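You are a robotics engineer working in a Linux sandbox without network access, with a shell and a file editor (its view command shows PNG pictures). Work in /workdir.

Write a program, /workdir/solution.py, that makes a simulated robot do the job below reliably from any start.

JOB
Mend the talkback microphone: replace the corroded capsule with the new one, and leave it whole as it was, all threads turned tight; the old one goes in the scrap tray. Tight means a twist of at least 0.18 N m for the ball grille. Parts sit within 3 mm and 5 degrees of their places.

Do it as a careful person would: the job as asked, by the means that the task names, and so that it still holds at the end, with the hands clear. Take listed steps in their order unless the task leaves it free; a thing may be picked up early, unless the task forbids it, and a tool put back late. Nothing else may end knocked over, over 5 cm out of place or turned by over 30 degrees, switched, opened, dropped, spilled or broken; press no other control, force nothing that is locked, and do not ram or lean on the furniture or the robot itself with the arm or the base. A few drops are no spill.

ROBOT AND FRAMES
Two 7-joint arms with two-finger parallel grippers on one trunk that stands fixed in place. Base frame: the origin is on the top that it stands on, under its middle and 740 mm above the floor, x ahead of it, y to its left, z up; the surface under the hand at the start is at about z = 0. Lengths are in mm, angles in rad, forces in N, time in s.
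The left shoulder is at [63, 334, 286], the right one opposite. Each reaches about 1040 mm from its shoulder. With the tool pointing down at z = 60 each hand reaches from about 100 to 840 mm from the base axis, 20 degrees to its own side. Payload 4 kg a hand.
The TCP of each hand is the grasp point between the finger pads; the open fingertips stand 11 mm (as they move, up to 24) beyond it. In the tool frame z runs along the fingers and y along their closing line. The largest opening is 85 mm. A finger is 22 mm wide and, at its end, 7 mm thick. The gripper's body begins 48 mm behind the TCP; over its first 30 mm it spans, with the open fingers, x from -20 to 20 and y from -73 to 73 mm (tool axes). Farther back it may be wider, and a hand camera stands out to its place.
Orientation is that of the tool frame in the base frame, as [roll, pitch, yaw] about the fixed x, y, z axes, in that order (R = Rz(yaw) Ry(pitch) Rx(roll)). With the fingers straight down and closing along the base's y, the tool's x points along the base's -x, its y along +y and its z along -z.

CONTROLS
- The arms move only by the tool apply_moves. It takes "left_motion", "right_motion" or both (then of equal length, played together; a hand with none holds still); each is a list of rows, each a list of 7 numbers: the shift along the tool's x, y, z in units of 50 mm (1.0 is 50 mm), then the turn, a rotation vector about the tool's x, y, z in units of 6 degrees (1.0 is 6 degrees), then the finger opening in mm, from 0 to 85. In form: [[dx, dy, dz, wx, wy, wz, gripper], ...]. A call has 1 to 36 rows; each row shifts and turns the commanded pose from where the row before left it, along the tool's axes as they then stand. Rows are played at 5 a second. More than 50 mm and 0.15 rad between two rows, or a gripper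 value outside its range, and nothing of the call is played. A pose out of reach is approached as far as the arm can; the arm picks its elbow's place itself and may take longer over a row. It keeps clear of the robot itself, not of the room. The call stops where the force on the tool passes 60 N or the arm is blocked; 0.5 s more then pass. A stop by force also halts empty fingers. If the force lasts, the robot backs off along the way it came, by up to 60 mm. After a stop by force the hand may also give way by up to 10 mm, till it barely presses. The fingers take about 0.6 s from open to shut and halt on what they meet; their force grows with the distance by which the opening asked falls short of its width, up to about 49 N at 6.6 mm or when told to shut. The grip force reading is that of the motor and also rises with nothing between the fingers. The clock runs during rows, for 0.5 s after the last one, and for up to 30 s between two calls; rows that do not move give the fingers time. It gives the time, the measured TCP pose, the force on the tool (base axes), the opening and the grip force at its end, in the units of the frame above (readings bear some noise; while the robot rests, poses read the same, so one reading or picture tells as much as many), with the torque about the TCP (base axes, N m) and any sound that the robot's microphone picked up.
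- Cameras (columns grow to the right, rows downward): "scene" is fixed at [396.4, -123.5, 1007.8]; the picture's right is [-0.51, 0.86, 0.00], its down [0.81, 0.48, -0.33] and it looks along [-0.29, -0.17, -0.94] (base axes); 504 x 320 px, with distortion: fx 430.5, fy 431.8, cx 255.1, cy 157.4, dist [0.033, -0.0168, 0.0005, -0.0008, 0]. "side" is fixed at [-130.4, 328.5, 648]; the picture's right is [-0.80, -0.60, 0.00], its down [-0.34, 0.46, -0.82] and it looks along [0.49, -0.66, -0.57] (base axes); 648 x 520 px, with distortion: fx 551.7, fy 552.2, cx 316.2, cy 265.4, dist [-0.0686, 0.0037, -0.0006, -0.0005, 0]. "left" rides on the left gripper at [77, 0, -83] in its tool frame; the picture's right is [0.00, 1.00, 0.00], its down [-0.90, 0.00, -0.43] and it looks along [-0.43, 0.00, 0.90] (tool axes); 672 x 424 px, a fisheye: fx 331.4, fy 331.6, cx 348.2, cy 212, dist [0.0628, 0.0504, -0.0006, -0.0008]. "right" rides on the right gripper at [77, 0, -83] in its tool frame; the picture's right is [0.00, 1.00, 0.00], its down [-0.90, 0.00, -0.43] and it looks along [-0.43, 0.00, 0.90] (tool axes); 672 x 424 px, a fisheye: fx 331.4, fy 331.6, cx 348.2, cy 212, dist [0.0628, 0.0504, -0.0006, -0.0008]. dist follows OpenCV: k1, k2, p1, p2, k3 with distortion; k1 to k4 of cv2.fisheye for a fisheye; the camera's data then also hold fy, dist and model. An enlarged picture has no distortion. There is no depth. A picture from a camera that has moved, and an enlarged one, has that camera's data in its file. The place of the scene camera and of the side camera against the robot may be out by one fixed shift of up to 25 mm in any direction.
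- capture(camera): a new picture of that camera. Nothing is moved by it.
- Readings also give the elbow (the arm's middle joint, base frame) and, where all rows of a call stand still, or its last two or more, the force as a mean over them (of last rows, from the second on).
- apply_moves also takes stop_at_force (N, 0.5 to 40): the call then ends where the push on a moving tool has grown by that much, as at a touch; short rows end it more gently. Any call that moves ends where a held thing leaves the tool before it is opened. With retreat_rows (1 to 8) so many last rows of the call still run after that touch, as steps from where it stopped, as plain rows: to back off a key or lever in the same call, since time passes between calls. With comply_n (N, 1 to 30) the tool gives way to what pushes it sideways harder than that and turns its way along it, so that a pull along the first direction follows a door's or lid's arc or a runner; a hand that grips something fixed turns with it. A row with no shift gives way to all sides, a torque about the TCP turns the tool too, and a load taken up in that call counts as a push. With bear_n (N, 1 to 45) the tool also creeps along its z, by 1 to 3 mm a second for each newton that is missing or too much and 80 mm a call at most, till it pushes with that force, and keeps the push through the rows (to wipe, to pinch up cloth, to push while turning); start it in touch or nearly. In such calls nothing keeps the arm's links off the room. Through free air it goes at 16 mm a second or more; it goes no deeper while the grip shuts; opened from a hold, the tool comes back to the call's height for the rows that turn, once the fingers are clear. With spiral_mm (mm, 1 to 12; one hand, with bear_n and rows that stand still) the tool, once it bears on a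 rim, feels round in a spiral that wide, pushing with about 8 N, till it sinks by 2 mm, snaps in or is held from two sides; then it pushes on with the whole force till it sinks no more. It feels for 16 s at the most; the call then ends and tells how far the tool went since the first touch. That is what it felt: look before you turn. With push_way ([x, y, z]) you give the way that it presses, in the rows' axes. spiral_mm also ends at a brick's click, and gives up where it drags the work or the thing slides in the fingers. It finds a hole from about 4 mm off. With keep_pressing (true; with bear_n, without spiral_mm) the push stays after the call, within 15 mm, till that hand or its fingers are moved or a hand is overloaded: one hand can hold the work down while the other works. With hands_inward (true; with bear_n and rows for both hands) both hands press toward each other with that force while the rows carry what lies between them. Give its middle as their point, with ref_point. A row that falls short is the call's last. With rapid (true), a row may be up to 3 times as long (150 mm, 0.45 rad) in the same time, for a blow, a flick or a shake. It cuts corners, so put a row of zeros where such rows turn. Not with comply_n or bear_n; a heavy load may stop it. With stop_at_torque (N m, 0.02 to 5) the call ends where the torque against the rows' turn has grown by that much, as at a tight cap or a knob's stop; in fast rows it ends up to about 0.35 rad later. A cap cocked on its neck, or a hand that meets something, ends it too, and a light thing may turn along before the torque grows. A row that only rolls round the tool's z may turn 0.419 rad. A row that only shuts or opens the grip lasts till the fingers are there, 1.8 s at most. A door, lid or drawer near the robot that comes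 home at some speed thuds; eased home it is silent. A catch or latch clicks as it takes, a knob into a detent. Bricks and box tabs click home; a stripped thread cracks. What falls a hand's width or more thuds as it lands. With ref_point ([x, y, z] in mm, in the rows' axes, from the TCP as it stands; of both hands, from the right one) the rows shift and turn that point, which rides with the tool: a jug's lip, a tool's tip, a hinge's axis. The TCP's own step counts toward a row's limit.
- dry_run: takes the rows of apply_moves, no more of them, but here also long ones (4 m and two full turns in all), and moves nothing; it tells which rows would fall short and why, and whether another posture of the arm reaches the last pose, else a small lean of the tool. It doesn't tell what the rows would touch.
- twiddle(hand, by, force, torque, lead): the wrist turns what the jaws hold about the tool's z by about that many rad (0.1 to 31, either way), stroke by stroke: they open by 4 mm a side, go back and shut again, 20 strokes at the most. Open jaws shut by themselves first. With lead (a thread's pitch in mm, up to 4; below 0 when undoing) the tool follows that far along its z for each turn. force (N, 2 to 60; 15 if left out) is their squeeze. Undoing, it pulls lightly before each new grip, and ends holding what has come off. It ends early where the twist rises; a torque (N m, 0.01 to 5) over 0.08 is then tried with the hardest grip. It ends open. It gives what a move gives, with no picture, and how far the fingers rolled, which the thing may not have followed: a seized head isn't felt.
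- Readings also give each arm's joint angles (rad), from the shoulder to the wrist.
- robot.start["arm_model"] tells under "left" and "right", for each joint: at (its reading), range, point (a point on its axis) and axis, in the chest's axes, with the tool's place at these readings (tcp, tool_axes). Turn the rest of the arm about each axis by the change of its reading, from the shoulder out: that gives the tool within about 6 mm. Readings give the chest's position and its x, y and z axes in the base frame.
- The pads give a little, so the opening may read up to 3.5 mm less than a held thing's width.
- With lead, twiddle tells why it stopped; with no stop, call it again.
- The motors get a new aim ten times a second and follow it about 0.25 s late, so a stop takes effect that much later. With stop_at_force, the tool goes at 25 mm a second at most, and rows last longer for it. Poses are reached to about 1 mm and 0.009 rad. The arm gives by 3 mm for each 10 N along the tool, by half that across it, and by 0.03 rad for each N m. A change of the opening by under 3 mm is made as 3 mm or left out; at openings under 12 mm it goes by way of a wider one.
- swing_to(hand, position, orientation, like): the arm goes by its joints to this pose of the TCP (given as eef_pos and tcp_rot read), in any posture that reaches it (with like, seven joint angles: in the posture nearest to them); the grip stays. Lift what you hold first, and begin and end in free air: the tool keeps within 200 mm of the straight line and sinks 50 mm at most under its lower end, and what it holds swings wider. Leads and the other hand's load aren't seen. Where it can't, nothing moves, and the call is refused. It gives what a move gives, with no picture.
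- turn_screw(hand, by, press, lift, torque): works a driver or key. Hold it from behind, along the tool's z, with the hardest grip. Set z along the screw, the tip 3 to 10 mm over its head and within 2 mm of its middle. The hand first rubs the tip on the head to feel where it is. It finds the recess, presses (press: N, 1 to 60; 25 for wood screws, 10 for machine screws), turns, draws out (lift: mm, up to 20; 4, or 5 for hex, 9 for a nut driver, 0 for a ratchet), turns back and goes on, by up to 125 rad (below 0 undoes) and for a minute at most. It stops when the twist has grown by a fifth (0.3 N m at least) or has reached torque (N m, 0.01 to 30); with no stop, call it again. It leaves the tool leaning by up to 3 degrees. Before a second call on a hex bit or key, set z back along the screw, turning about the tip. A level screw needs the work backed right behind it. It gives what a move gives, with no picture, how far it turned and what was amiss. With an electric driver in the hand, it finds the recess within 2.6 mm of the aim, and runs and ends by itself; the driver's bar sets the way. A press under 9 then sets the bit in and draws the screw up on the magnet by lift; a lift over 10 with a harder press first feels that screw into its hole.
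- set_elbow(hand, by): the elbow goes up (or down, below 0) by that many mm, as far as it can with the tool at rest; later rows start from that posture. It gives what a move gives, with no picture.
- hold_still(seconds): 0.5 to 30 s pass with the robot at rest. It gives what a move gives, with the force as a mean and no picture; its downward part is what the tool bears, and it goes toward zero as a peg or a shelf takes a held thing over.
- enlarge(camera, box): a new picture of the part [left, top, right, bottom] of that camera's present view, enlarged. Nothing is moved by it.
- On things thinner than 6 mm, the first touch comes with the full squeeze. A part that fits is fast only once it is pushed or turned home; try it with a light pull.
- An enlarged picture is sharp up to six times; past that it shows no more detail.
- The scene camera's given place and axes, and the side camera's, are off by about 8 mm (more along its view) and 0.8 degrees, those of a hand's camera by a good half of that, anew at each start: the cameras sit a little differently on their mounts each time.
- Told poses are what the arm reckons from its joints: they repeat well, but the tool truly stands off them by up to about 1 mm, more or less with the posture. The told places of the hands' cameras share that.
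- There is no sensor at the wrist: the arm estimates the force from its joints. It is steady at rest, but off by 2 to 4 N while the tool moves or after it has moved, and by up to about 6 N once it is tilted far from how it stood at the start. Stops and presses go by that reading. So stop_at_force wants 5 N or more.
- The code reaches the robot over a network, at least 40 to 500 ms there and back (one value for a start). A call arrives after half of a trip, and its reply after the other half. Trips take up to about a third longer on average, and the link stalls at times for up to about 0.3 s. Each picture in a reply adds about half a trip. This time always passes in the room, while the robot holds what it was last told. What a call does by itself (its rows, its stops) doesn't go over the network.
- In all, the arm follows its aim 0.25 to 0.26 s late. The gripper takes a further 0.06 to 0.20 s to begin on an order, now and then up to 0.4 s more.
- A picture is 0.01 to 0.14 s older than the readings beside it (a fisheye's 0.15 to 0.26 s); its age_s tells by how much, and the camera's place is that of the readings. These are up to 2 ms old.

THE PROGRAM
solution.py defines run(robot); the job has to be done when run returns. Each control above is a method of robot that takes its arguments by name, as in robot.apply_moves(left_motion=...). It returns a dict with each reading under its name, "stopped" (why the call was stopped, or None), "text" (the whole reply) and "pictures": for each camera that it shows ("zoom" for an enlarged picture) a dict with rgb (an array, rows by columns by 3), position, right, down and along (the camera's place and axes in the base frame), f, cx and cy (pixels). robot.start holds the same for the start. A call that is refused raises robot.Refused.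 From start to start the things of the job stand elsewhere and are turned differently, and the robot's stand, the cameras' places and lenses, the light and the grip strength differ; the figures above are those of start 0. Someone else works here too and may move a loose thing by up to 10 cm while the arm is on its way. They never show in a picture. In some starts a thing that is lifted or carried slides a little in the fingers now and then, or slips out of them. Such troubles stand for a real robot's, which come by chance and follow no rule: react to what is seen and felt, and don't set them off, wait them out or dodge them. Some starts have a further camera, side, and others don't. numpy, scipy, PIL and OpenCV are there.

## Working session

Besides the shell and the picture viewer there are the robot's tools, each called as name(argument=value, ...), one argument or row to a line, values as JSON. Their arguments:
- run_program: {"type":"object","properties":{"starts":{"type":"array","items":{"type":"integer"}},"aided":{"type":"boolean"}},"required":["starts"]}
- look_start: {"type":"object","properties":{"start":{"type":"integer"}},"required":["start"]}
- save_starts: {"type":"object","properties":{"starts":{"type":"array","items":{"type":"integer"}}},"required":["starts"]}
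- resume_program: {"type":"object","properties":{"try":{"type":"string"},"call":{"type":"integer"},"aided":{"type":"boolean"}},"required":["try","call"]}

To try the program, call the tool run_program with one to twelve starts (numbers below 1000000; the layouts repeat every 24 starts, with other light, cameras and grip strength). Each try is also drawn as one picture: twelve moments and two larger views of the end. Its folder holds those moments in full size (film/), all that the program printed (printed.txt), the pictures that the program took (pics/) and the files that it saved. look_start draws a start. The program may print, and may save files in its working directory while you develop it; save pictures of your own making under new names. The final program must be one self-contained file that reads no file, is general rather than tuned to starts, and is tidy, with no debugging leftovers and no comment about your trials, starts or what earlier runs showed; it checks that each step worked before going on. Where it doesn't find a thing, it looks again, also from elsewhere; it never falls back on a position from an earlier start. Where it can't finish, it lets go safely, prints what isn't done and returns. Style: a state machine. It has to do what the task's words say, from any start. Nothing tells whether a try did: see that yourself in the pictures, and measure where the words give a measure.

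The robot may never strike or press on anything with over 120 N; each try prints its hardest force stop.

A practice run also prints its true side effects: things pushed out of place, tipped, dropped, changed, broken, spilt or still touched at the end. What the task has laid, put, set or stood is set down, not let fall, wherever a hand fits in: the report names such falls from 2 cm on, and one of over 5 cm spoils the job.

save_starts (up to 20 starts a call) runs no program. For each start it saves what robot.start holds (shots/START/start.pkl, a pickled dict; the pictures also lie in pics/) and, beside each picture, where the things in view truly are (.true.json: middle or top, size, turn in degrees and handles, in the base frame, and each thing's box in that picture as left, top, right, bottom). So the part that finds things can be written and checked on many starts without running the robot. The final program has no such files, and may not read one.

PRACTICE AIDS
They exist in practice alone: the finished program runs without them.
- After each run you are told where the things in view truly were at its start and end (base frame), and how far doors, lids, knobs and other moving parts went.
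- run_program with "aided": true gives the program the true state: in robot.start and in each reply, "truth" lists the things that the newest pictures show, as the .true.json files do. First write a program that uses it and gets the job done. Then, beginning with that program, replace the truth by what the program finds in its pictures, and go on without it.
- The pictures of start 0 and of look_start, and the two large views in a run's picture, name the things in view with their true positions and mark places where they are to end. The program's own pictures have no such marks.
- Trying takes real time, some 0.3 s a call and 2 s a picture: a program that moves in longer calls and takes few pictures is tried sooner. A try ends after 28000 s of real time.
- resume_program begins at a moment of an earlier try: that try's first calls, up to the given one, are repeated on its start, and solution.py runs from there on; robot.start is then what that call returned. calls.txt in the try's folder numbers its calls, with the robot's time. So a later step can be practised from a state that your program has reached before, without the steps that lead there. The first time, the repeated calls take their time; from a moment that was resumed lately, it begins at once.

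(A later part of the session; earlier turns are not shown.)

```bash
cd /workdir; cat src/14_shapes.py src/25_things.py
```

```text
# ---------------------------------------------------------------- the outlines of the things
# Each takes many guesses, one to a row, and the view in which they are to be drawn.

def base_outline(guess, view):
    """x, y of the microphone."""
    return ring(at_height(guess, BASE_H), UP, BASE_R, view.eye, TEAL)


def tray_outline(guess, view):
    """x, y, yaw."""
    middle, parts = at_height(guess, 0), []
    for quarter in range(4):
        out = heading(guess[:, 2] + quarter * math.pi / 2)
        wall = middle + out * (TRAY_SIZE[quarter % 2] / 2 - TRAY_WALL)
        hidden = dot(view.eye - wall, out) < 0
        top, half = hidden * TRAY_SIZE[2] * UP, np.cross(UP, out) * TRAY_SIZE[1 - quarter % 2] / 2
        parts.append(segment(wall + top - half, wall + top + half, middle + top, view.eye, RED, 8))
    return parts


def leaflet_outline(guess, view):
    """x, y of the middle of its lower edge, and the way in which it leans."""
    foot, back = at_height(guess, 0), heading(guess[:, 2])
    half = np.cross(UP, back) * LEAFLET_W / 2
    rise = (UP + back * math.tan(LEAFLET_LEAN)) * LEAFLET_H / 3
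    lines = ((foot - half, foot + half, 24), (foot - half, foot - half + rise, 6),
             (foot + half, foot + half + rise, 6))
    return [segment(start, end, foot + rise, view.eye, GREY, count) for start, end, count in lines]


def blob_outline(radius, tint):
    """x, y of anything roundish that rests on the bench."""
    return lambda guess, view: ball(at_height(guess, radius), radius, view.eye, tint)


def ball_outline(guess, view):
    """x, y, z of the middle of the grille's ball, whichever way up that is."""
    return ball(guess[:, :3], BALL_R, view.eye, MESH)


def grille_outline(guess, view):
    """x, y, z of the middle of its ball; yaw and tilt of its axis."""
    middle, axis, eye = guess[:, :3], heading(guess[:, 3], guess[:, 4]), view.eye

    def circle(depth, radius, tint, side):
        return ring(middle + depth * axis, axis, radius, eye, tint, 48, side * BALL_R * axis)

    def facing(points, depth=0.0):
        return dot(unit(eye - points), unit(points - (middle + depth * axis)[:, None]))

    def from_below(points):
        return dot(unit(eye - points), axis[:, None])

    def meshed(points):
        depth = dot(points - middle[:, None], axis[:, None])
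        belt = (depth > BAND_FOOT) & (depth < COLLAR_TOP) & (from_below(points) > -0.5)
        return (depth < BAND_TOP) | belt

    return (where_seen(ball_outline(guess, view), meshed)
            + where_seen(circle(BAND_TOP, BAND_R, MESH, -1), lambda p: facing(p) > 0)
            + where_seen(circle(BAND_FOOT, BAND_R, MESH, 1),
                         lambda p: (facing(p) > 0) & (from_below(p) > -0.5))
            + where_seen(circle(COLLAR_TOP, COLLAR_R, MESH, -9),
                         lambda p: (facing(p) > 0.3) & (facing(p, COLLAR_TOP) > 0.15))
            + where_seen(circle(COLLAR_FOOT, MOUTH_R, DARK, 0), lambda p: from_below(p) > 0.15))


def socket_outline(guess, view):
    """x, y, z of its mouth."""
    return ring(guess, UP, SOCKET_R, view.eye, DARK)


def capsule_outline(tint, face_tint, plain):
    """x, y, z of its middle; yaw and tilt of its axis. A plain one has the tint all over."""
    def outline(guess, view):
        axis, eye = heading(guess[:, 3], guess[:, 4]), view.eye
        face, shoulder, tip = (guess[:, :3] + (depth - CAPSULE_H / 2) * axis
                               for depth in (FACE_OVER_RIM, BODY_H, CAPSULE_H))

        def past_body(points):
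            sight, out = eye - points, points - shoulder[:, None]
            rise = np.minimum(dot(sight, axis[:, None]), -1e-6)
            crossing = out - sight * dot(out, axis[:, None]) / rise
            return dot(crossing, crossing) > (CAPSULE_R + 1) ** 2

        stub = barrel(shoulder, tip, STUB_R, eye, DARK, 6)
        return (barrel(face, shoulder, CAPSULE_R, eye, tint, 10, plain)
                + where_seen(stub[:2] + stub[3:], past_body)
                + where_seen(ring(face, axis, FACE_R, eye, face_tint, 24),
                             lambda points: dot(unit(points - eye), axis[:, None]) > 0.25))
    return outline


def face_outline(origin=np.zeros(3), axes=np.eye(3)):
    """x, y, z of the new capsule's face; yaw and tilt of its axis; all in the given frame."""
    def outline(guess, view):
        face, axis = origin + guess[:, :3] @ axes.T, heading(guess[:, 3], guess[:, 4]) @ axes.T
        return (ring(face, axis, FACE_R, view.eye, -GOLD)
                + ring(face + FACE_OVER_RIM * axis, axis, RIM_R, view.eye, -DARK))
    return outline


def mount_outline(guess, view):
    """x, y of the whole microphone; how far its ball seems aside; the camera mount's error."""
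    eye = view.eye + guess[:, 4:7] @ view.axes
    back = view.axes.T @ Rotation.from_rotvec(-guess[:, 7:]).as_matrix() @ view.axes
    parts = (ring(at_height(guess, BASE_H), UP, BASE_R, eye[0], TEAL)
             + ball(at_height(guess[:, :2] + guess[:, 2:4], BALL_Z), BALL_R, eye[0], MESH))
    return [(view.eye + (points - eye[:, None]) @ back, normals @ back, tints)
            for points, normals, tints in parts]


# ---------------------------------------------------------------- the loose parts and the bench

class Part:
    """A part that gets carried. Its axis runs from the top (dome, face) to the foot."""

    def __init__(self, name):
        self.name = name
        self.pose = None  # x, y, z of its middle, yaw and tilt of its axis; None while unknown
        self.end_on = False  # whether the fingers are to close along its axis

    @property
    def middle(self):
        return self.pose[:3]

    @property
    def axis(self):
        return heading(*self.pose[3:])

    @property
    def standing(self):
        return abs(self.axis[2]) > 0.7

    @property
    def upright(self):
        return self.axis[2] < -0.9

    @property
    def width(self):
        return self.LENGTH if self.end_on else self.WIDTH

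    @property
    def opening(self):
        return self.width + self.PLAY

    def put(self, middle, axis):
        self.pose = np.append(middle, bearing(axis))

    def balls(self, middle, axis):
        return np.array([[*(middle + along * axis), radius] for along, radius in self.SHAPE])

    def nearby(self, span):
        """Guesses for the part as it lies, shifted by a little."""
        return grid(*square(self.pose, span, 1.5), *self.pose[2:, None])

    def measure(self, views, guesses, spread=None):
        """Take the pose that fits the views best, if it fits well enough."""
        pose, score = fit(views, self.outline, guesses, self.REACH, spread or self.SPREAD, 2)
        if score > 0.42:
            self.pose = pose
        return score > 0.42

    def grasps(self, pitches):
        """Tool poses that grip it, with the fingertips just clear of what it rests on."""
        yaws = math.atan2(*self.axis[1::-1]) + YAWS + self.end_on * math.pi / 2
        yaws = yaws if self.standing or self.ROUND else yaws[::12]
        yaw, pitch, roll = grid(yaws, np.radians(pitches), np.radians((0, -10, 10))).T
        rot = Rotation.from_euler("ZYX", np.column_stack([yaw, -pitch, roll])).as_matrix() @ DOWN
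        reach = finger_reach(self.width)
        tips = grid((-11, 11), (-self.width / 2 - 9, self.width / 2 + 9), [reach])
        lowest = self.middle[2] - self.rest(self.axis) + 1.5 - (tips @ rot[:, 2].T).min(0)
        point = self.middle + self.GRIP_OFF * (UP if self.standing else -self.axis) * (not self.end_on)
        back = np.maximum((point[2] - lowest) / rot[:, 2, 2], self.DEPTH)
        keep = back < reach - 4
        pos = point - back[:, None] * rot[:, :, 2]
        return pos[keep], rot[keep], (pitch ** 2 + 4 * np.abs(roll))[keep]


class Capsule(Part):
    WIDTH, LENGTH, PLAY, DEPTH, GRIP_OFF, SIZE = 22.5, CAPSULE_H, 17.0, 8.0, 6.0, 13.0
    SHAPE = ((-6, 12.5), (2, 12), (10, 6.5))
    REACH, SPREAD, ROUND = 2.0, (5, 5, 0.01, 0.2, 0.001), False

    def __init__(self, name, tint, face_tint, plain):
        super().__init__(name)
        self.outline = self.sketch = capsule_outline(tint, face_tint, plain)
        self.blob_tint = 0.3 * tint + 0.4 * MESH

    @staticmethod
    def rest(axis):
        """The height of its middle over what it rests on."""
        return CAPSULE_H / 2 if abs(axis[2]) > 0.7 else CAPSULE_R

    @staticmethod
    def guesses(xs, ys, floors):
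        return np.concatenate([
            grid(xs, ys, floors + CAPSULE_R, YAWS, [0]),
            grid(xs, ys, floors + CAPSULE_H / 2, [0], [-math.pi / 2, math.pi / 2])])

    def discover(self, views, near, span, floors):
        return self.measure(views, self.guesses(*square(near, span, 2), floors))


class Grille(Part):
    WIDTH, PLAY, DEPTH, GRIP_OFF, SIZE = 52.0, 23.0, 6.0, 0.0, 26.0
    SHAPE = ((0, 27), (9, 20))
    REACH, SPREAD, ROUND = 3.0, (5, 5, 0.01, 0.001, 0.001), True
    outline, sketch = staticmethod(grille_outline), staticmethod(ball_outline)
    blob_tint = 0.5 * GREY + 0.4 * MESH

    @staticmethod
    def rest(axis):
        return COLLAR_FOOT if axis[2] < -0.7 else BAND_R

    @staticmethod
    def guesses(xs, ys, floors):
        return grid(xs, ys, floors + COLLAR_FOOT, [0], [-math.pi / 2])

    def discover(self, views, near, span, floors):
        """Find the ball first, and then which way up it is."""
        near, _ = fit(views, ball_outline, self.guesses(*square(near, span, 2), floors),
                      self.REACH, self.SPREAD, 2)
        yaw, rise = grid(YAWS, np.radians(np.arange(-30, 90, 15))).T
        axes = np.vstack([-UP, heading(yaw) * np.cos(rise)[:, None] + np.outer(np.sin(rise), UP)])
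        guesses = np.concatenate([
            grid(*square(near, 9, 3), floors + self.rest(axis), *bearing(axis)[:, None])
            for axis in axes])
        if not self.measure(views, guesses, (5, 5, 0.01, 0.1, 0.1)):
            return False
        if self.upright:
            self.put(self.middle, -UP)
        return True

    def grasps(self, pitches):
        """A fallen grille is best gripped so that setting it down turns it a quarter upright."""
        pos, rot, cost = super().grasps(pitches)
        _, across, along = (self.axis @ rot).T
        quarters = np.round(np.arccos(np.clip(along, -1, 1)) / (math.pi / 2) + 0.03)
        return pos, rot, cost + 6 * quarters + 40 * np.minimum(np.abs(across), 0.4) + 5 * (1 - along)


@dataclass
class Hold:
    """A part in the fingers: its middle and axis in the tool frame."""
    part: Part
    middle: np.ndarray
    axis: np.ndarray

    @classmethod
    def of(cls, part, pos, rot):
        """The hold that a grip at this pose gives; the fingers centre the part between them."""
        axis = part.axis @ rot * ([0, 1, 0] if part.end_on else [1, 0, 1]) + [0, 0, 1e-9]
        return cls(part, (part.middle - pos) @ rot * [1, 0, 1], unit(axis))

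    def orientation(self, upright=False):
        """The tool's orientation with the part upright, or else resting as it best can."""
        pitch = math.atan2(self.axis[0], self.axis[2])
        if not upright:
            pitch -= round(pitch / (math.pi / 2)) * math.pi / 2
        return DOWN @ turn(np.eye(3)[1], -pitch)


class Bench:
    """What is known of the things on the bench."""

    def __init__(self):
        self.mic = self.tray = self.leaflet = None
        self.grille = Grille("ball grille")
        self.old = Capsule("corroded capsule", RUST, -2 * RED, plain=True)
        self.new = Capsule("new capsule", GOLD, -GOLD, plain=False)
        self.mic_top = self.grille.balls(BALL_Z * UP, -UP)
        self.views = []

    @staticmethod
    def area(step):
        return np.arange(-100, 520, step), np.arange(-900, 900, step)

    def search(self, outline, guesses, reach, spread):
        """The best fit in any one of the wide views, if it is good enough."""
        place, score = max((fit([view], outline, guesses, reach, spread, 3) for view in self.views),
                           key=lambda result: result[1])
        return place if score > 0.55 else None

    def find_mic(self):
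        place = self.search(base_outline, grid(*self.area(8)), 6, 10)
        require(place is not None, "the microphone is not in sight")
        self.mic = at_height(place, 0)

    def find_leaflet(self):
        guesses = grid(*self.area(12), np.radians(np.arange(-40, 41, 4)))
        self.leaflet = self.search(leaflet_outline, guesses, 9, [10, 20, 0.1])
        require(self.leaflet is not None, "the leaflet is not in sight")

    def update(self, views):
        """Take in new wide views, and where they show the tray."""
        self.views = views
        tray = self.search(tray_outline, grid(*self.area(12), YAWS[:12]), 9, [10, 10, 0.3])
        self.tray = self.tray if tray is None else tray
        require(self.tray is not None, "the scrap tray is not in sight")

    def in_tray(self, point):
        return block(self.tray, self.tray[2], TRAY_SIZE)(at_height(point, -50)) < -3

    def floors(self, point):
        """The heights at which a thing may rest here."""
        if apart(point, self.mic) < BOSS_R:
            return np.array([BOSS_Z])
        return np.array([TRAY_FLOOR] if self.in_tray(point) else [0.0, CLUTTER_H])

    def sightings(self, part):
        """Where the wide views may show the part, the likeliest place first."""
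        found, blob = [], blob_outline(part.SIZE, part.blob_tint)
        places = grid(*self.area(4))
        places = places[leaflet_and_beyond(self.leaflet)(at_height(places, part.SIZE)) > 0]
        for view in self.views:
            for near in peaks([view], blob, places, 7, 20):
                guesses = part.guesses(*square(near, 12, 3), self.floors(near)[:1])
                scores = agreement([view], part.sketch, guesses, 2.5)
                found.append((scores.max(), guesses[scores.argmax(), :3]))
        return [place for _, place in sorted(found, key=lambda sighting: -sighting[0])]

    def clutter(self, known):
        """Whatever no view shows as bare wood, apart from the known things, as a low obstacle."""
        cell = 2.0
        xs, ys = self.area(cell)
        cells = at_height(grid(xs, ys), CLUTTER_H / 2).reshape(len(xs), len(ys), 3)
        unknown = np.min([thing(cells) for thing in known], axis=0) > 5
        bare = ~unknown
        for view in self.views:
            shades = view.sample(cells)[..., :3] @ [[1, 0, 0], [-1, 1, 1], [0, -1, 0]]
            usual = np.nanmedian(shades[unknown & (apart(cells, view.eye) < 300)], axis=0)
            bare |= (np.abs(shades - usual) < [0.14, 0.22, 1.2]).all(-1)
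        bare = cv2.morphologyEx(np.uint8(bare), cv2.MORPH_CLOSE, np.ones((3, 3)))
        bare = cv2.morphologyEx(bare, cv2.MORPH_OPEN, np.ones((7, 7)))
        outside, inside = (cv2.distanceTransform(mask, cv2.DIST_L2, 5) for mask in (bare, 1 - bare))
        gaps = cell * (outside - inside)

        def distance(p):
            where = [(p[..., 0] - xs[0]) / cell, (p[..., 1] - ys[0]) / cell]
            return np.maximum(map_coordinates(gaps, where, order=1), p[..., 2] - CLUTTER_H)
        return distance

    def obstacles(self, target=None):
        """All that a hand has to keep clear of, but for the part or the "mic" that it goes for."""
        things = [leaflet_and_beyond(self.leaflet), pillar(self.mic, BASE_R + 2, BASE_H + 3),
                  pillar(self.mic, 21, BOSS_Z - 8)]
        if target != "mic":
            things += [pillar(self.mic, BOSS_R, BOSS_Z),
                       beads(self.mic_top + [*self.mic, 0])] if len(self.mic_top) else []
        known = [*things, block(self.tray, self.tray[2], TRAY_SIZE)]
        for part in (self.grille, self.old, self.new):
            if part.pose is not None and part.middle[2] < BOSS_Z:
                balls = part.balls(part.middle, part.axis) + [0, 0, 0, 3]
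                known.append(beads(np.column_stack([at_height(balls, CLUTTER_H / 2), balls[:, 3]])))
                things += [] if part is target else [beads(balls)]
        tray = block(self.tray, self.tray[2], TRAY_SIZE, hollow=True)
        return [*things, tray, self.clutter(known)]

    def free_spots(self, part, columns):
        """Bare places for the part, and how poor each is; a round one stays off the rear edge."""
        spots = at_height(grid(*self.area(20)), 0)
        spots = spots[(spots[:, 0] > 80) & (apart(spots, self.mic) < 420) & ~self.in_tray(spots)]
        room = np.min([thing(spots + z * UP) for thing in self.obstacles() for z in (-90, 12)], 0)
        cramped = np.min([thing(spots + 100 * UP) for thing in [*columns, *TRUNK]], axis=0)
        cost = 150 / np.clip(room, 1, 80) + 300 / np.clip(cramped, 1, 150)
        if part.ROUND:
            cost += apart(spots, self.tray) / 200 + np.abs(spots[:, 0] - self.mic[0] - 70) / 80
        else:
            cost += apart(spots, self.mic) / 200
        chosen = []
        for _ in range(20):
            chosen.append(np.argmin(cost + 99 * (apart(spots[:, None], spots[chosen]) < 25).any(1)))
        return spots[chosen], cost[chosen]
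```

```bash
cd /workdir; cat src/20_kin.py src/30_arm.py
```

```text
# ---------------------------------------------------------------- arms and the space round them


def finger_reach(opening):
    """How far the fingertips stand beyond the TCP at this opening."""
    return math.sqrt(57.5 ** 2 - (opening / 2 - 5.7) ** 2) - 33.0


def hand_balls(opening):
    """The hand, as balls (x, y, z, radius) in the tool frame."""
    y, tip = opening / 2, finger_reach(opening)
    finger = [(8, y + 3.5, tip - 3.5, 4), (0, y + 3.5, tip - 3.5, 4), (7, y + 5, tip - 12, 6),
              (5, y + 7, tip - 23, 8), (5, y + 9, tip - 35, 10), (8, y + 19, tip - 50, 13),
              (8, (y + 72) / 2, tip / 2 - 60, 13), (8, 54, -74, 13), (0, 24, -68, 21)]
    balls = {(sx * x, sy * y, z, r) for x, y, z, r in finger for sx in (-1, 1) for sy in (-1, 1)}
    rest = [(0, 0, -95, 40), (0, 0, -130, 42), (0, 0, -170, 47), (0, 0, -215, 47), (0, 0, -260, 50),
            (55, 0, -98, 16), (84, 0, -97, 27), (58, 24, -160, 28), (58, -24, -160, 28)]
    return np.array(sorted(balls) + rest, float)


def spun(balls):
    """The balls that cover a hand at any roll."""
    return np.concatenate([np.column_stack([balls[:, :3] @ rot, balls[:, 3]])
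                           for rot in turn(UP, YAWS[::3])])


class Kinematics:
    """Forward and inverse kinematics of one arm, for many postures at once."""

    def __init__(self, model, chest):
        axes, points = unit(np.array(model["axis"], float)), np.array(model["point"]) + chest
        rot, shift = np.eye(3), np.zeros(3)
        self.axes, self.points = np.zeros((7, 3)), np.zeros((7, 3))
        for i in range(7):
            self.axes[i], self.points[i] = rot @ axes[i], rot @ points[i] + shift
            back = turn(axes[i], -model["at"][i])
            shift, rot = shift + rot @ (points[i] - back @ points[i]), rot @ back
        self.tcp = rot @ (np.array(model["tcp"]) + chest) + shift
        self.tool = Rotation.from_matrix(rot @ np.array(model["tool_axes"]).T).as_matrix()
        self.low, self.high = np.array(model["range"], float).T
        self.shoulder = at_height(self.points[0], self.points[1, 2])
        self.column = pillar(self.shoulder, 52, self.shoulder[2] + 50)
        self.upper, self.fore, self.hand = np.diff([*self.points[1::2, 2], self.tcp[2]])

    def forward(self, q):
        """Joint points, joint axes, TCP and tool axes for postures q (n by 7)."""
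        rot, shift = np.broadcast_to(np.eye(3), (len(q), 3, 3)), np.zeros((len(q), 3))
        points, axes = [], []
        for i in range(7):
            points.append(rot @ self.points[i] + shift)
            axes.append(rot @ self.axes[i])
            rot = rot @ turn(self.axes[i], q[:, i])
            shift = points[-1] - rot @ self.points[i]
        return np.stack(points, 1), np.stack(axes, 1), rot @ self.tcp + shift, rot @ self.tool

    def follow(self, q, pos, rot, steps=5):
        """The postures nearest to q that reach the poses, and whether they do."""
        for step in range(steps + 1):
            points, axes, tcp, tool = self.forward(q)
            twist = Rotation.from_matrix(rot @ tool.transpose(0, 2, 1)).as_rotvec()
            error = np.concatenate([(pos - tcp) / 300, twist], 1)
            if step == steps:
                return q, np.abs(error).max(1) < 3e-3
            jac = np.concatenate([np.cross(axes, tcp[:, None] - points) / 300, axes], 2)
            gram = jac.transpose(0, 2, 1) @ jac + 1e-3 * np.eye(6)
            q = q + np.clip((jac @ np.linalg.solve(gram, error[..., None]))[..., 0], -0.4, 0.4)

    def postures(self, pos, rot):
        """Postures for many poses: the index of the pose, the posture, the elbow's swivel."""
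        swivels = np.radians(np.arange(-100, 101, 20))
        line = pos - self.hand * rot[:, :, 2] - self.shoulder
        span = np.linalg.norm(line, axis=1)
        bend = (span ** 2 - self.upper ** 2 - self.fore ** 2) / (2 * self.upper * self.fore)
        index = np.repeat(np.flatnonzero(np.abs(bend) < 0.99), len(swivels))
        swivel = np.resize(swivels, len(index))
        line, span, bend = line[index], span[index, None], np.arccos(bend[index])
        along = line / span
        side = unit(np.cross(UP, along) + [1e-9, 0, 0])
        out = np.cos(swivel)[:, None] * np.cross(along, side) + np.sin(swivel)[:, None] * side
        run = (self.upper ** 2 - self.fore ** 2 + span ** 2) / (2 * span)
        upper = unit(run * along + np.sqrt(self.upper ** 2 - run ** 2) * out)
        hinge = unit(np.cross(upper, line))
        elbow = np.stack([np.cross(hinge, upper), hinge, upper], 2)
        wrist = (elbow @ turn(np.eye(3)[1], bend)).transpose(0, 2, 1) @ rot[index] @ self.tool.T

        def euler(m, sign):
            return np.stack([np.arctan2(sign * m[:, 1, 2], sign * m[:, 0, 2]),
                             sign * np.arccos(np.clip(m[:, 2, 2], -1, 1)),
                             np.arctan2(sign * m[:, 2, 1], -sign * m[:, 2, 0])], 1)

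        q = np.concatenate([np.column_stack([euler(elbow, a), bend, euler(wrist, b)])
                            for a in (1, -1) for b in (1, -1)]) * np.sign(self.axes.sum(1))
        keep = self.slack(q) > 0.05
        return np.tile(index, 4)[keep], q[keep], np.tile(swivel, 4)[keep]

    def slack(self, q):
        """The least distance of any joint from the end of its range."""
        return np.minimum(q - self.low, self.high - q).min(-1)

    def balls(self, q, hand):
        """Middles (n by k by 3) and radii of the balls that cover the arm and the hand."""
        points, _, tcp, tool = self.forward(q)
        shoulder, elbow, wrist = points[:, 1], points[:, 3], points[:, 5]
        links = [shoulder + (elbow - shoulder) * t for t in (0.25, 0.45, 0.65, 0.83, 1.0)]
        links += [elbow + (wrist - elbow) * t for t in (0.2, 0.4, 0.6, 0.8, 1.0)]
        radii = [60, 52, 52, 62, 72, 60, 48, 44, 52, 58]
        middles = np.concatenate([np.stack(links, 1), place_balls(hand, tcp, tool)], 1)
        return middles, np.concatenate([radii, hand[:, 3]])


def place_balls(hand, pos, rot):
    return pos[:, None] + hand[:, :3] @ rot.transpose(0, 2, 1)


def pillar(middle, radius, top):
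    """An obstacle is a function from points to their distance from it. This one is upright."""
    def distance(p):
        side = np.hypot(p[..., 0] - middle[0], p[..., 1] - middle[1]) - radius
        return np.maximum(side, p[..., 2] - top)
    return distance


def block(middle, yaw, size, hollow=False):
    def distance(p):
        local = np.abs((p - at_height(middle, 0)) @ turn(UP, yaw))
        side = (local[..., :2] - np.array(size[:2]) / 2).max(-1)
        return np.maximum(np.abs(side + 2) - 4 if hollow else side, p[..., 2] - size[2])
    return distance


def rod(start, end, radius):
    start, line = np.array(start, float), np.subtract(end, start)

    def distance(p):
        share = np.clip(((p - start) * line).sum(-1) / (line * line).sum(-1), 0, 1)
        return np.linalg.norm(p - start - share[..., None] * line, axis=-1) - radius
    return distance


def beads(balls):
    def distance(p):
        return (cdist(p.reshape(-1, 3), balls[:, :3]) - balls[:, 3]).min(-1).reshape(p.shape[:-1])
    return distance


def leaflet_and_beyond(place):
    """The leaning leaflet (x, y, yaw of its lower edge) and the workbench behind it."""
    def distance(p):
        x, y, z = np.moveaxis((p - at_height(place, 0)) @ turn(UP, place[2]), -1, 0)
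        face = z * math.sin(LEAFLET_LEAN) - x * math.cos(LEAFLET_LEAN)
        sheet = np.maximum(np.maximum(face, np.abs(y) - LEAFLET_W / 2), z - LEAFLET_H)
        bench = np.maximum(LEAFLET_D - 25 - x, z - 190)
        return np.minimum(np.minimum(sheet, bench), np.maximum(LEAFLET_D + 110 - x, z - 620))
    return distance


def bench_top(p):
    return p[..., 2]


def unexplored(p):
    """Where anything may stand before the bench has been looked at."""
    x, z = p[..., 0], p[..., 2]
    return np.min([z - 200, np.maximum(280 - x, z - 300), np.maximum(610 - x, z - 600)], axis=0)


TRUNK = [pillar((0, 0), 55, 100), block((-18, 0), 0, (195, 56, 130)),
         rod((-17, 0, 120), (-190, 0, 800), 30)]


def clearance(middles, radii, obstacles):
    """The least gap between each set of balls and the obstacles."""
    return np.min([(obstacle(middles) - radii).min(-1) for obstacle in obstacles], axis=0)


def find_path(start, goal, free, low, high, rng):
    """A short chain of postures between two, found by growing two trees toward each other."""
    def passable(a, b):
        return free(np.linspace(a, b, 3 + int(np.abs(a - b).max() / 0.03))).all()

    def grow(tree, target):
        """Extend the tree toward the target as far as the way is free."""
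        near = min(tree, key=lambda chain: np.abs(chain[-1] - target).sum())
        steps = np.linspace(near[-1], target, 3 + int(np.abs(near[-1] - target).max() / 0.03))
        count = np.argmin(np.append(free(steps), False))
        if count < len(steps):
            count -= 2
        if count > 2:
            tree.append(near + [steps[count - 1]])
        return tree[-1], count == len(steps)

    if passable(start, goal):
        return [start, goal]
    trees = [[[start]], [[goal]]]
    for attempt in range(300):
        mine, other = trees[attempt % 2], trees[1 - attempt % 2]
        middle = start + (goal - start) * rng.random()
        chain, _ = grow(mine, np.clip(middle + rng.normal(0, 0.3 + attempt / 200, 7), low, high))
        rest, joined = grow(other, chain[-1])
        if joined:
            path = (chain + rest[-2::-1])[::1 - 2 * (attempt % 2)]
            for _ in range(40):
                if len(path) > 2:
                    i, j = sorted(rng.choice(len(path) - 1, 2, replace=False))
                    a, b = (path[k] + (path[k + 1] - path[k]) * rng.random() for k in (i, j))
                    if passable(a, b):
                        path = path[:i + 1] + [a, b] + path[j + 1:]
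            short = [start]
            while len(path) > 1:
                last = next((k for k in range(len(path) - 1, 1, -1)
                             if passable(path[0], path[k])), 1)
                path = path[last:]
                short.append(path[0])
            return short
    return None


# ---------------------------------------------------------------- one arm

@dataclass
class Approach:
    """A way to a pose: the posture to swing to, from which the tool goes straight."""
    score: float
    arm: "Arm"
    index: int
    posture: np.ndarray
    start: np.ndarray
    pos: np.ndarray
    rot: np.ndarray


def ranked(ways):
    return sorted(ways, key=lambda way: way.score)


class Arm:
    """One arm: its readings, its camera, its straight moves and its planned swings."""

    def __init__(self, robot, name, readings):
        self.robot, self.name, self.readings = robot, name, readings
        self.kin = Kinematics(robot.start["arm_model"][name], np.array(readings["chest position"]))
        self.side = np.sign(self.kin.shoulder[1])
        self.lens = robot.start["pictures"][name]
        self.lens_pose = self.pos, self.rot
        self.swung_to = self.rot
        self.mount, self.lean = np.zeros(6), np.zeros(3)
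        self.opening = min(self.width, OPEN)
        self.hold = self.other = self.way_out = None
        self.parked = self.calibrated = False
        self.sounds = ""
        self.rng = np.random.default_rng(0)

    def read(self, key):
        return np.array(self.readings[f"{self.name}_{key}"], float)

    @property
    def pos(self):
        return self.read("eef_pos")

    @property
    def rot(self):
        return Rotation.from_euler("xyz", self.read("tcp_rot")).as_matrix()

    @property
    def posture(self):
        return self.read("joint angles")

    @property
    def wrist(self):
        """How far the hand has rolled about its own axis since it was last swung."""
        return Rotation.from_matrix(self.swung_to.T @ self.rot).as_rotvec()[2]

    @property
    def width(self):
        return float(self.read("gripper_width"))

    def call(self, control, **arguments):
        reply = getattr(self.robot, control)(**arguments)
        self.readings.update(reply)
        self.sounds += str(reply.get("heard", ""))
        require(self.hold is None or self.holding(), f"the {self.name} hand has lost its load")
        return reply

    def holding(self):
        return self.hold is not None and self.width > 0.8 * self.hold.part.WIDTH

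    # The camera.

    def look(self):
        self.call("hold_still", seconds=0.5)
        return View(self.call("capture", camera=self.name)["pictures"][self.name], self.mount)

    def zoom(self, point, size):
        """An enlarged view of so many mm round a point."""
        self.call("hold_still", seconds=0.5)
        lens, (pos, rot) = View(self.lens, self.mount), self.lens_pose
        seen = pos + rot @ (self.rot.T @ (point - self.pos))
        half = max(28, size / 2 * self.lens["f"] / np.linalg.norm(seen - lens.eye))
        middle, limit = np.array(lens.project(seen)), self.lens["rgb"].shape[1::-1]
        box = np.clip([middle - half, middle + half], 0, limit).astype(int)
        if np.diff(box, axis=0).min() < 20:
            return self.look()
        reply = self.call("enlarge", camera=self.name, box=box.ravel().tolist())
        return View(reply["pictures"]["zoom"], self.mount)

    # Straight moves.

    def play(self, rows, **guards):
        """Play rows of shifts (mm) and turns (rad); give the reason if they were stopped."""
        rows = [[*map(float, row), self.opening] for row in rows / np.repeat([ROW_SHIFT, ROW_TURN], 3)]
        for first in range(0, len(rows), 36):
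            motion = {f"{self.name}_motion": rows[first:first + 36]}
            stopped = self.call("apply_moves", **motion, **guards)["stopped"]
            if stopped:
                return stopped
        return None

    def line(self, shift, twist=np.zeros(3), step=30.0):
        """The rows for a shift in base axes and a turn in tool axes."""
        count = max(1, math.ceil(np.linalg.norm(shift) / step), math.ceil(np.linalg.norm(twist) / 0.12))
        axes = self.rot @ Rotation.from_rotvec(np.outer(range(count), twist / count)).as_matrix()
        return np.column_stack([shift @ axes, np.tile(twist, (count, 1))]) / count

    def glide(self, pos, rot=None, step=30.0, **guards):
        """Go straight to a pose; fingers that come off what they leaned on only pause the move."""
        for _ in range(2):
            twist = Rotation.from_matrix(np.eye(3) if rot is None else self.rot.T @ rot).as_rotvec()
            stopped = self.play(self.line(pos - self.pos, twist, step), **guards)
            if "left the tool" not in str(stopped):
                break
        require(not stopped, f"the {self.name} arm was stopped: {stopped}")

    def creep(self, pos, rot=None):
        """Go slowly into a tight place, and stop at anything in the way."""
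        self.glide(pos, rot, step=5, stop_at_force=12)

    def settle(self, pos, rot=None):
        """Make up for what a move fell short by."""
        for _ in range(5):
            self.glide(pos, rot)
            if np.linalg.norm(pos - self.pos) < 0.5:
                break

    def lift(self, by, step=20.0):
        self.glide(self.pos + by * UP, step=step)

    def roll(self, wrist, lead=0.0):
        """Roll the hand, and follow a thread of this lead; give the twist against the turn."""
        angle = wrist - self.wrist
        count = max(1, math.ceil(abs(angle) / 0.3))
        stopped = self.play(np.tile([0, 0, lead / math.tau, 0, 0, 1], (count, 1)) * angle / count)
        require(not stopped, f"the {self.name} hand was stopped as it rolled: {stopped}")
        return self.read("torque")[2] * np.sign(angle)

    def touch_down(self, reach):
        """Sink slowly until something is felt; tell whether it was."""
        return bool(self.play(self.line(-reach * UP, step=1.2), stop_at_force=6))

    def nudge(self, up):
        """Ask for a small step up or down; give the upward force on the hand after it."""
        self.play(np.vstack([self.line(up * UP, step=1.0), np.zeros((2, 6))]))
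        return self.read("mean force")[2]

    def grip(self, opening):
        self.opening = opening
        self.play(np.zeros((2, 6)))
        return self.width

    def clasp(self, part):
        """Shut the fingers, and check by their width that they have the part."""
        require(abs(self.grip(SHUT) - part.width) < 3, f"the fingers missed the {part.name}")

    def take(self, part):
        self.hold, part.pose = Hold.of(part, self.pos, self.rot), None

    def release(self):
        hold, self.hold = self.hold, None
        hold.part.put(self.pos + self.rot @ hold.middle, self.rot @ hold.axis)
        self.grip(hold.part.opening)

    def withdraw(self):
        """Go back to where the last straight approach began."""
        way_out, self.way_out = self.way_out, None
        if way_out is not None:
            self.glide(way_out, step=15)

    # Planned swings.

    def hand(self, opening=None):
        balls = hand_balls(self.width if opening is None else opening)
        if self.hold is None:
            return balls
        return np.concatenate([balls, self.hold.part.balls(self.hold.middle, self.hold.axis)])

    def body(self):
        """This arm as an obstacle for the other one."""
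        middles, radii = self.kin.balls(self.posture[None], self.hand())
        return beads(np.column_stack([middles[0], radii])[radii > 7])

    def gaps(self, postures, hand, obstacles):
        """How far each posture stays from the obstacles, the trunk and the arm itself."""
        middles, radii = self.kin.balls(postures, hand)
        points = self.kin.forward(postures)[0]
        own = [self.kin.column, rod(points[:, 1:2], points[:, 3:4], 50)]
        fixed = [*obstacles, *TRUNK, self.other.kin.column, bench_top]
        return np.minimum(clearance(middles, radii, fixed), clearance(middles[:, 9:], radii[9:], own))

    def approaches(self, start, pos, rot, obstacles, hand, cost=0.0):
        """Rank the ways of going straight from the starts to the poses, the best first."""
        start, pos = np.broadcast_arrays(start, pos + np.zeros((len(rot), 3)))
        stations = [pos + (start - pos) * share for share in (0, 0.15, 0.4, 0.7, 1)]
        room = np.min([clearance(place_balls(hand, p, rot), hand[:, 3], [*obstacles, *TRUNK])
                       for p in stations], axis=0)
        cost = cost + 12 / (2 + np.clip(room, 0, 30))
        roomy = np.flatnonzero(room > 0)
        roomy = roomy[np.argsort(cost[roomy])[:400]]
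        index, q, swivel = self.kin.postures(pos[roomy], rot[roomy])
        index = roomy[index]
        effort = np.abs(q - self.posture).sum(1) * (0.4 if self.hold else 0.15)
        score = cost[index] + 0.5 * swivel ** 2 + effort
        best = np.argsort(score + 0.3 / self.kin.slack(q))[:1500]
        index, q, score = index[best], q[best], score[best]
        slack, gap = np.full(len(q), 0.5), np.full(len(q), 40.0)
        for station in stations[::2] if len(q) else []:
            q, reached = self.kin.follow(q, station[index], rot[index])
            slack = np.minimum(slack, self.kin.slack(q) * reached)
            gap = np.minimum(gap, self.gaps(q, hand[hand[:, 2] < -65], obstacles))
        good = np.flatnonzero((slack > 0.06) & (gap > 8))
        score = score[good] + 0.15 / slack[good] + 15 / gap[good]
        return [Approach(s, self, index[k], q[k], start[index[k]], pos[index[k]], rot[index[k]])
                for s, k in sorted(zip(score, good))]

    def travel(self, way, obstacles):
        """Swing to the start of an approach along a free path; tell whether it got there."""
        hand, obstacles = self.hand(), [*obstacles, self.other.body()]
        ends, self.way_out = np.array([self.posture, way.posture]), None
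        end_gaps = self.gaps(ends, hand, obstacles)
        if end_gaps[1] < 0:
            return False

        rearmost = min(60, self.pos[0], way.start[0]) - 20 if self.hold else -math.inf

        def free(postures):
            """Whether the arm has room, and keeps what it carries over the bench."""
            away = np.abs(postures[:, None] - ends).max(-1)
            needed = np.minimum((end_gaps - 3 + 60 * away).min(1), 25)
            return ((self.gaps(postures, hand, obstacles) > needed)
                    & (self.kin.forward(postures)[2][:, 0] > rearmost))

        path = find_path(*ends, free, self.kin.low + 0.05, self.kin.high - 0.05, self.rng) or []
        for a, b in zip(path, path[1:]):
            stops = np.linspace(a, b, 1 + math.ceil(np.abs(a - b).max() / 1.2))[1:]
            for q, pos, rot in zip(stops, *self.kin.forward(stops)[2:]):
                angles = Rotation.from_matrix(rot).as_euler("xyz")
                try:
                    stopped = self.call("swing_to", hand=self.name, position=pos.tolist(),
                                        orientation=angles.tolist(), like=q.tolist())["stopped"]
                except self.robot.Refused:
                    return False
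                self.parked = False
                require(not stopped, f"the {self.name} arm was stopped on its way: {stopped}")
        self.way_out, self.swung_to = way.start if path else None, self.rot
        return bool(path)
```

```bash
cd /workdir; sed -n 1,260p src/50_job.py
```

```text
# ---------------------------------------------------------------- the job

class State(Enum):
    SURVEY = auto()
    CALIBRATE = auto()
    INSPECT = auto()
    UNSCREW = auto()
    PUT_ASIDE = auto()
    PULL = auto()
    FETCH_OLD = auto()
    SCRAP = auto()
    FETCH_NEW = auto()
    INSERT = auto()
    PRESS = auto()
    FETCH_GRILLE = auto()
    COVER = auto()
    TIGHTEN = auto()
    RECOVER = auto()
    GIVE_UP = auto()
    FINISH = auto()


class Workplace:
    """Both arms at the bench, and the moves that several steps of the job share."""

    def __init__(self, robot):
        readings = dict(robot.start)
        self.arms = [Arm(robot, name, readings) for name in HANDS]
        self.arms[0].other, self.arms[1].other = self.arms[::-1]
        self.arm = self.arms[0]  # the one at work
        self.bench = Bench()
        self.doubt = 0  # how much chance is mixed into the choice of ways, after repeated failures

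    def ways(self, arms, start, pos, rot, cost=0.0, target=None, hand=None):
        """The free approaches of these arms, the best first; the arm at work is preferred."""
        obstacles = self.bench.obstacles(target)
        return ranked(way for arm in arms for way in arm.approaches(
            start, pos, rot, obstacles, arm.hand() if hand is None else hand,
            cost + 1.5 * (arm is not self.arm) + self.doubt * arm.rng.random(len(rot))))

    def go(self, ways, opening=None, alone=True):
        """Take the first approach that can be swung to; alone, the other arm is parked first."""
        obstacles = self.bench.obstacles()
        for way in ways[:10]:
            if alone:
                self.park(way.arm.other)
            if opening not in (None, way.arm.opening):
                way.arm.grip(opening)
            if way.arm.travel(way, obstacles):
                self.arm = way.arm if alone else self.arm
                return way
        raise Trouble("no free way leads there")

    def park(self, arm):
        if not arm.parked:
            place = np.array([130, 680 * arm.side, 430])
            self.go(self.ways([arm], place, place, turn(UP, YAWS) @ DOWN), alone=False)
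            arm.parked = True

    def over_mic(self, arms, high, low):
        """Hover over the microphone, with room to come down and to roll the hand either way.

        The elbow swings aside as the hand rolls, and least so on a stretched arm.
        """
        mic = self.bench.mic
        ways = self.ways(arms, mic + high * UP, mic + low * UP, turn(UP, YAWS) @ DOWN,
                         target="mic", hand=spun(hand_balls(OPEN)))
        ways.sort(key=lambda way: way.score + 3 * way.posture[3] + 3 * abs(way.posture[6]))
        return self.go(ways, OPEN).arm

    def onto_mic(self, arm, hold, height, lift):
        """Approaches that bring the held part down upright, its middle to this height."""
        rot = turn(UP, YAWS) @ hold.orientation(upright=True)
        pos = self.bench.mic + height * UP - rot @ hold.middle
        return self.ways([arm], pos + lift * UP, pos, rot, target="mic",
                         hand=hand_balls(hold.part.opening))

    def see_base(self, views):
        """Set the microphone's place right by its base; tell whether that is still there."""
        guesses = grid(*square(self.bench.mic, 12, 2))
        place, score = fit(views, base_outline, guesses, 2.0, 5)
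        if score > 0.35:
            self.bench.mic = at_height(place + self.arm.lean, 0)
        return score > 0.35

    def lookouts(self, point, height):
        """Hover over a place twice, with the camera on two sides of it; yield the arm there."""
        yaw, ahead, aside = grid(YAWS, (0, -70), (0, -90, 90)).T
        rot, offsets = turn(UP, yaw) @ DOWN, np.column_stack([ahead, aside, 0 * yaw])
        pos = at_height(point, height) + (rot @ offsets[..., None])[..., 0]
        cost = np.linalg.norm(offsets, axis=1) / 60
        for _ in range(2):
            way = self.go(self.ways(self.arms, pos, pos, rot, cost, hand=hand_balls(OPEN)), OPEN)
            yield way.arm
            cost = cost + 2 * np.maximum(rot[:, :, 0] @ way.rot[:, 0], -0.6)

    def study(self, part, near):
        """Measure the part from two sides, if it lies near this place."""
        close, wide, span = [], [], 24
        part.pose = None
        for arm in self.lookouts(near, 250):
            wide.append(arm.look())
            close.append(arm.zoom(near, 2 * (span + part.SIZE) + 25))
            self.bench.update(wide)
            if not part.discover(close, near, span, self.bench.floors(near)):
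                part.pose = None
                return False
            near, span = part.middle, 8
        return True

    def locate(self, part):
        """Find the part: where it was, where the last views suggest, then all over the bench."""
        if part.pose is not None and self.study(part, part.middle):
            return
        tried = np.zeros((0, 3))
        for aside in (None, 0, 250, -250, 500, -500):
            if aside is not None:
                place = np.array([200, self.bench.mic[1] + aside])
                self.bench.update([arm.look() for arm in self.lookouts(place, 380)])
            fresh = [near for near in self.bench.sightings(part) if (apart(tried, near) > 25).all()]
            for near in fresh[:2]:
                if (apart(tried, near) > 25).all() and self.study(part, near):
                    return
                tried = np.vstack([tried, near])
        raise Trouble(f"the {part.name} is not in sight")

    def confirm(self, part):
        """Check from the hand, as it closes in, that the part is still in its place."""
        view = self.arm.zoom(part.middle, 2 * part.SIZE + 45)
        require(part.measure([view], part.nearby(6)), f"the {part.name} is no longer in its place")

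    def grasps(self, part, pitches, end_on=False):
        part.end_on = end_on
        pos, rot, cost = part.grasps(pitches)
        return self.ways(self.arms, pos - 80 * rot[:, :, 2], pos, rot, cost, part,
                         hand_balls(part.opening))

    def any_grasps(self, capsule):
        """Grasps across the capsule or, where those are cramped, by its two ends."""
        pitches = (-50, -55) if capsule is self.bench.new and capsule.axis[2] > 0.7 else range(-40, 41, 10)
        choices = [(self.grasps(capsule, pitches, end_on), end_on)
                   for end_on in [False, True][:2 - capsule.standing]]
        ways, capsule.end_on = min(choices, key=lambda c: c[0][0].score + 2 * c[1] if c[0] else math.inf)
        return ways

    def pick_up(self, part, ways):
        way, expected = self.go(ways, part.opening), part.middle
        self.confirm(part)
        shift = at_height(part.middle - expected, 0)
        self.arm.glide(way.start + shift, way.rot)
        self.arm.creep(way.pos + shift, way.rot)
        self.confirm(part)
        self.arm.clasp(part)
        self.arm.take(part)
        self.arm.withdraw()

    def set_down(self, way):
        """Lower the held part until it rests, and only then let go."""
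        self.arm.creep(way.pos + 18 * UP)
        require(self.arm.touch_down(30), "the part came to rest on nothing")
        self.arm.release()
        self.arm.withdraw()

    def feel_in(self, aim, depth):
        """Lower the held part into the seat whose rim is at the aim, trying along a spiral."""
        arm = self.arm
        arm.creep(aim + 8 * UP)
        for step in range(25):
            arm.settle(aim + 0.75 * math.sqrt(step) * heading(2.4 * step) + 4 * UP)
            require(arm.touch_down(depth + 10), "the part met no seat")
            sunk = aim[2] - arm.pos[2]
            if sunk > depth / 2:
                return
            require(sunk > -3, "the part met something above its seat")
            arm.lift(sunk + 4)
        raise Trouble("the part does not go into its seat")


class Job(Workplace):
    """The state machine. Each state has the method of its name, which gives the next state."""

    GOALS = {State.SCRAP: "the corroded capsule is not in the scrap tray",
             State.PRESS: "the new capsule is not seated",
             State.TIGHTEN: "the ball grille is not screwed tight over the new capsule"}

    def __init__(self, robot):
        super().__init__(robot)
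        self.done, self.visits, self.failures = set(), Counter(), Counter()
        self.failed = None
        self.to_turn = 0.0  # how far the grille is known to run free on its thread

    def run(self):
        state = State.SURVEY
        while state is not None:
            self.visits[state] += 1
            try:
                state = getattr(self, state.name.lower())()
            except Trouble as trouble:
                print(f"{state.name}: {trouble}")
                self.failed = state
                self.failures[state] += 1
                state = State.RECOVER
            if state not in (None, State.GIVE_UP) and (
                    self.failures.total() > 12 or self.visits.total() > 100):
                state = State.GIVE_UP

    def survey(self):
        """Find the fixed things roughly, from higher than anything on the bench."""
        lookouts = ((210, 200, 430), (220, 380, 420), (230, 130, 480))
        lookout = lookouts[self.failures[State.SURVEY] % len(lookouts)]
        for arm in self.arms:
            arm.lift(max(0, 350 - arm.pos[2]), 40)
        for arm in sorted(self.arms, key=lambda arm: -abs(arm.pos[1])):
            place = np.multiply(lookout, (1, arm.side, 1.0))
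            ways = arm.approaches(place, place, DOWN[None], [unexplored], arm.hand())
            any(arm.travel(way, [unexplored]) for way in ways[:4])
        self.bench.update([arm.look() for arm in self.arms])
        self.bench.find_mic()
        self.bench.views.sort(key=lambda view: apart(view.eye, self.bench.mic))
        self.bench.find_leaflet()
        return State.CALIBRATE

    def calibrate(self):
        """Learn how each hand's camera sits, from three sides of the whole microphone."""
        bench = self.bench
        for arm in sorted(self.arms, key=lambda arm: apart(arm.kin.shoulder, bench.mic)):
            if arm.calibrated:
                continue
            self.over_mic([arm], 300, 210)
            close, wide = [], []
            for wrist, height in ((-2.2, 300), (2.2, 260), (0, 210)):
                arm.roll(wrist)
                arm.glide(bench.mic + height * UP)
                wide.append(arm.look().picture)
                close.append(arm.zoom(bench.mic + 90 * UP, 185))
            arm.withdraw()
            spread = np.repeat([10, 0.5, 4, 0.005], [2, 2, 3, 3])
            found = refine(close, mount_outline, np.append(bench.mic[:2], np.zeros(8)), 20, spread)
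            require(agreement(close, mount_outline, found[None], 0.8)[0] > 0.5,
                    "the views of the microphone do not agree")
            arm.lean, arm.mount, arm.calibrated = found[2:4], found[4:], True
            bench.mic = at_height(found[:2] + arm.lean, 0)
            bench.update([View(picture, arm.mount) for picture in wide])
            bench.leaflet = refine(bench.views, leaflet_outline, bench.leaflet, 14, [10, 20, 0.05])
        return State.INSPECT

    def inspect(self):
        """See where the microphone stands and what is on it, and choose the next step by that."""
        bench, grille = self.bench, self.bench.grille
        arm = self.over_mic(self.arms, 235, BALL_Z)
        wide, bases, tops = [], [], []
        for wrist in (-1.5, 1.5):
            arm.roll(wrist)
            arm.glide(bench.mic + 235 * UP)
            wide.append(arm.look())
            bases.append(arm.zoom(bench.mic + BASE_H * UP, 155))
            tops.append(arm.zoom(bench.mic + BALL_Z * UP, 85))
        bench.update(wide)
```

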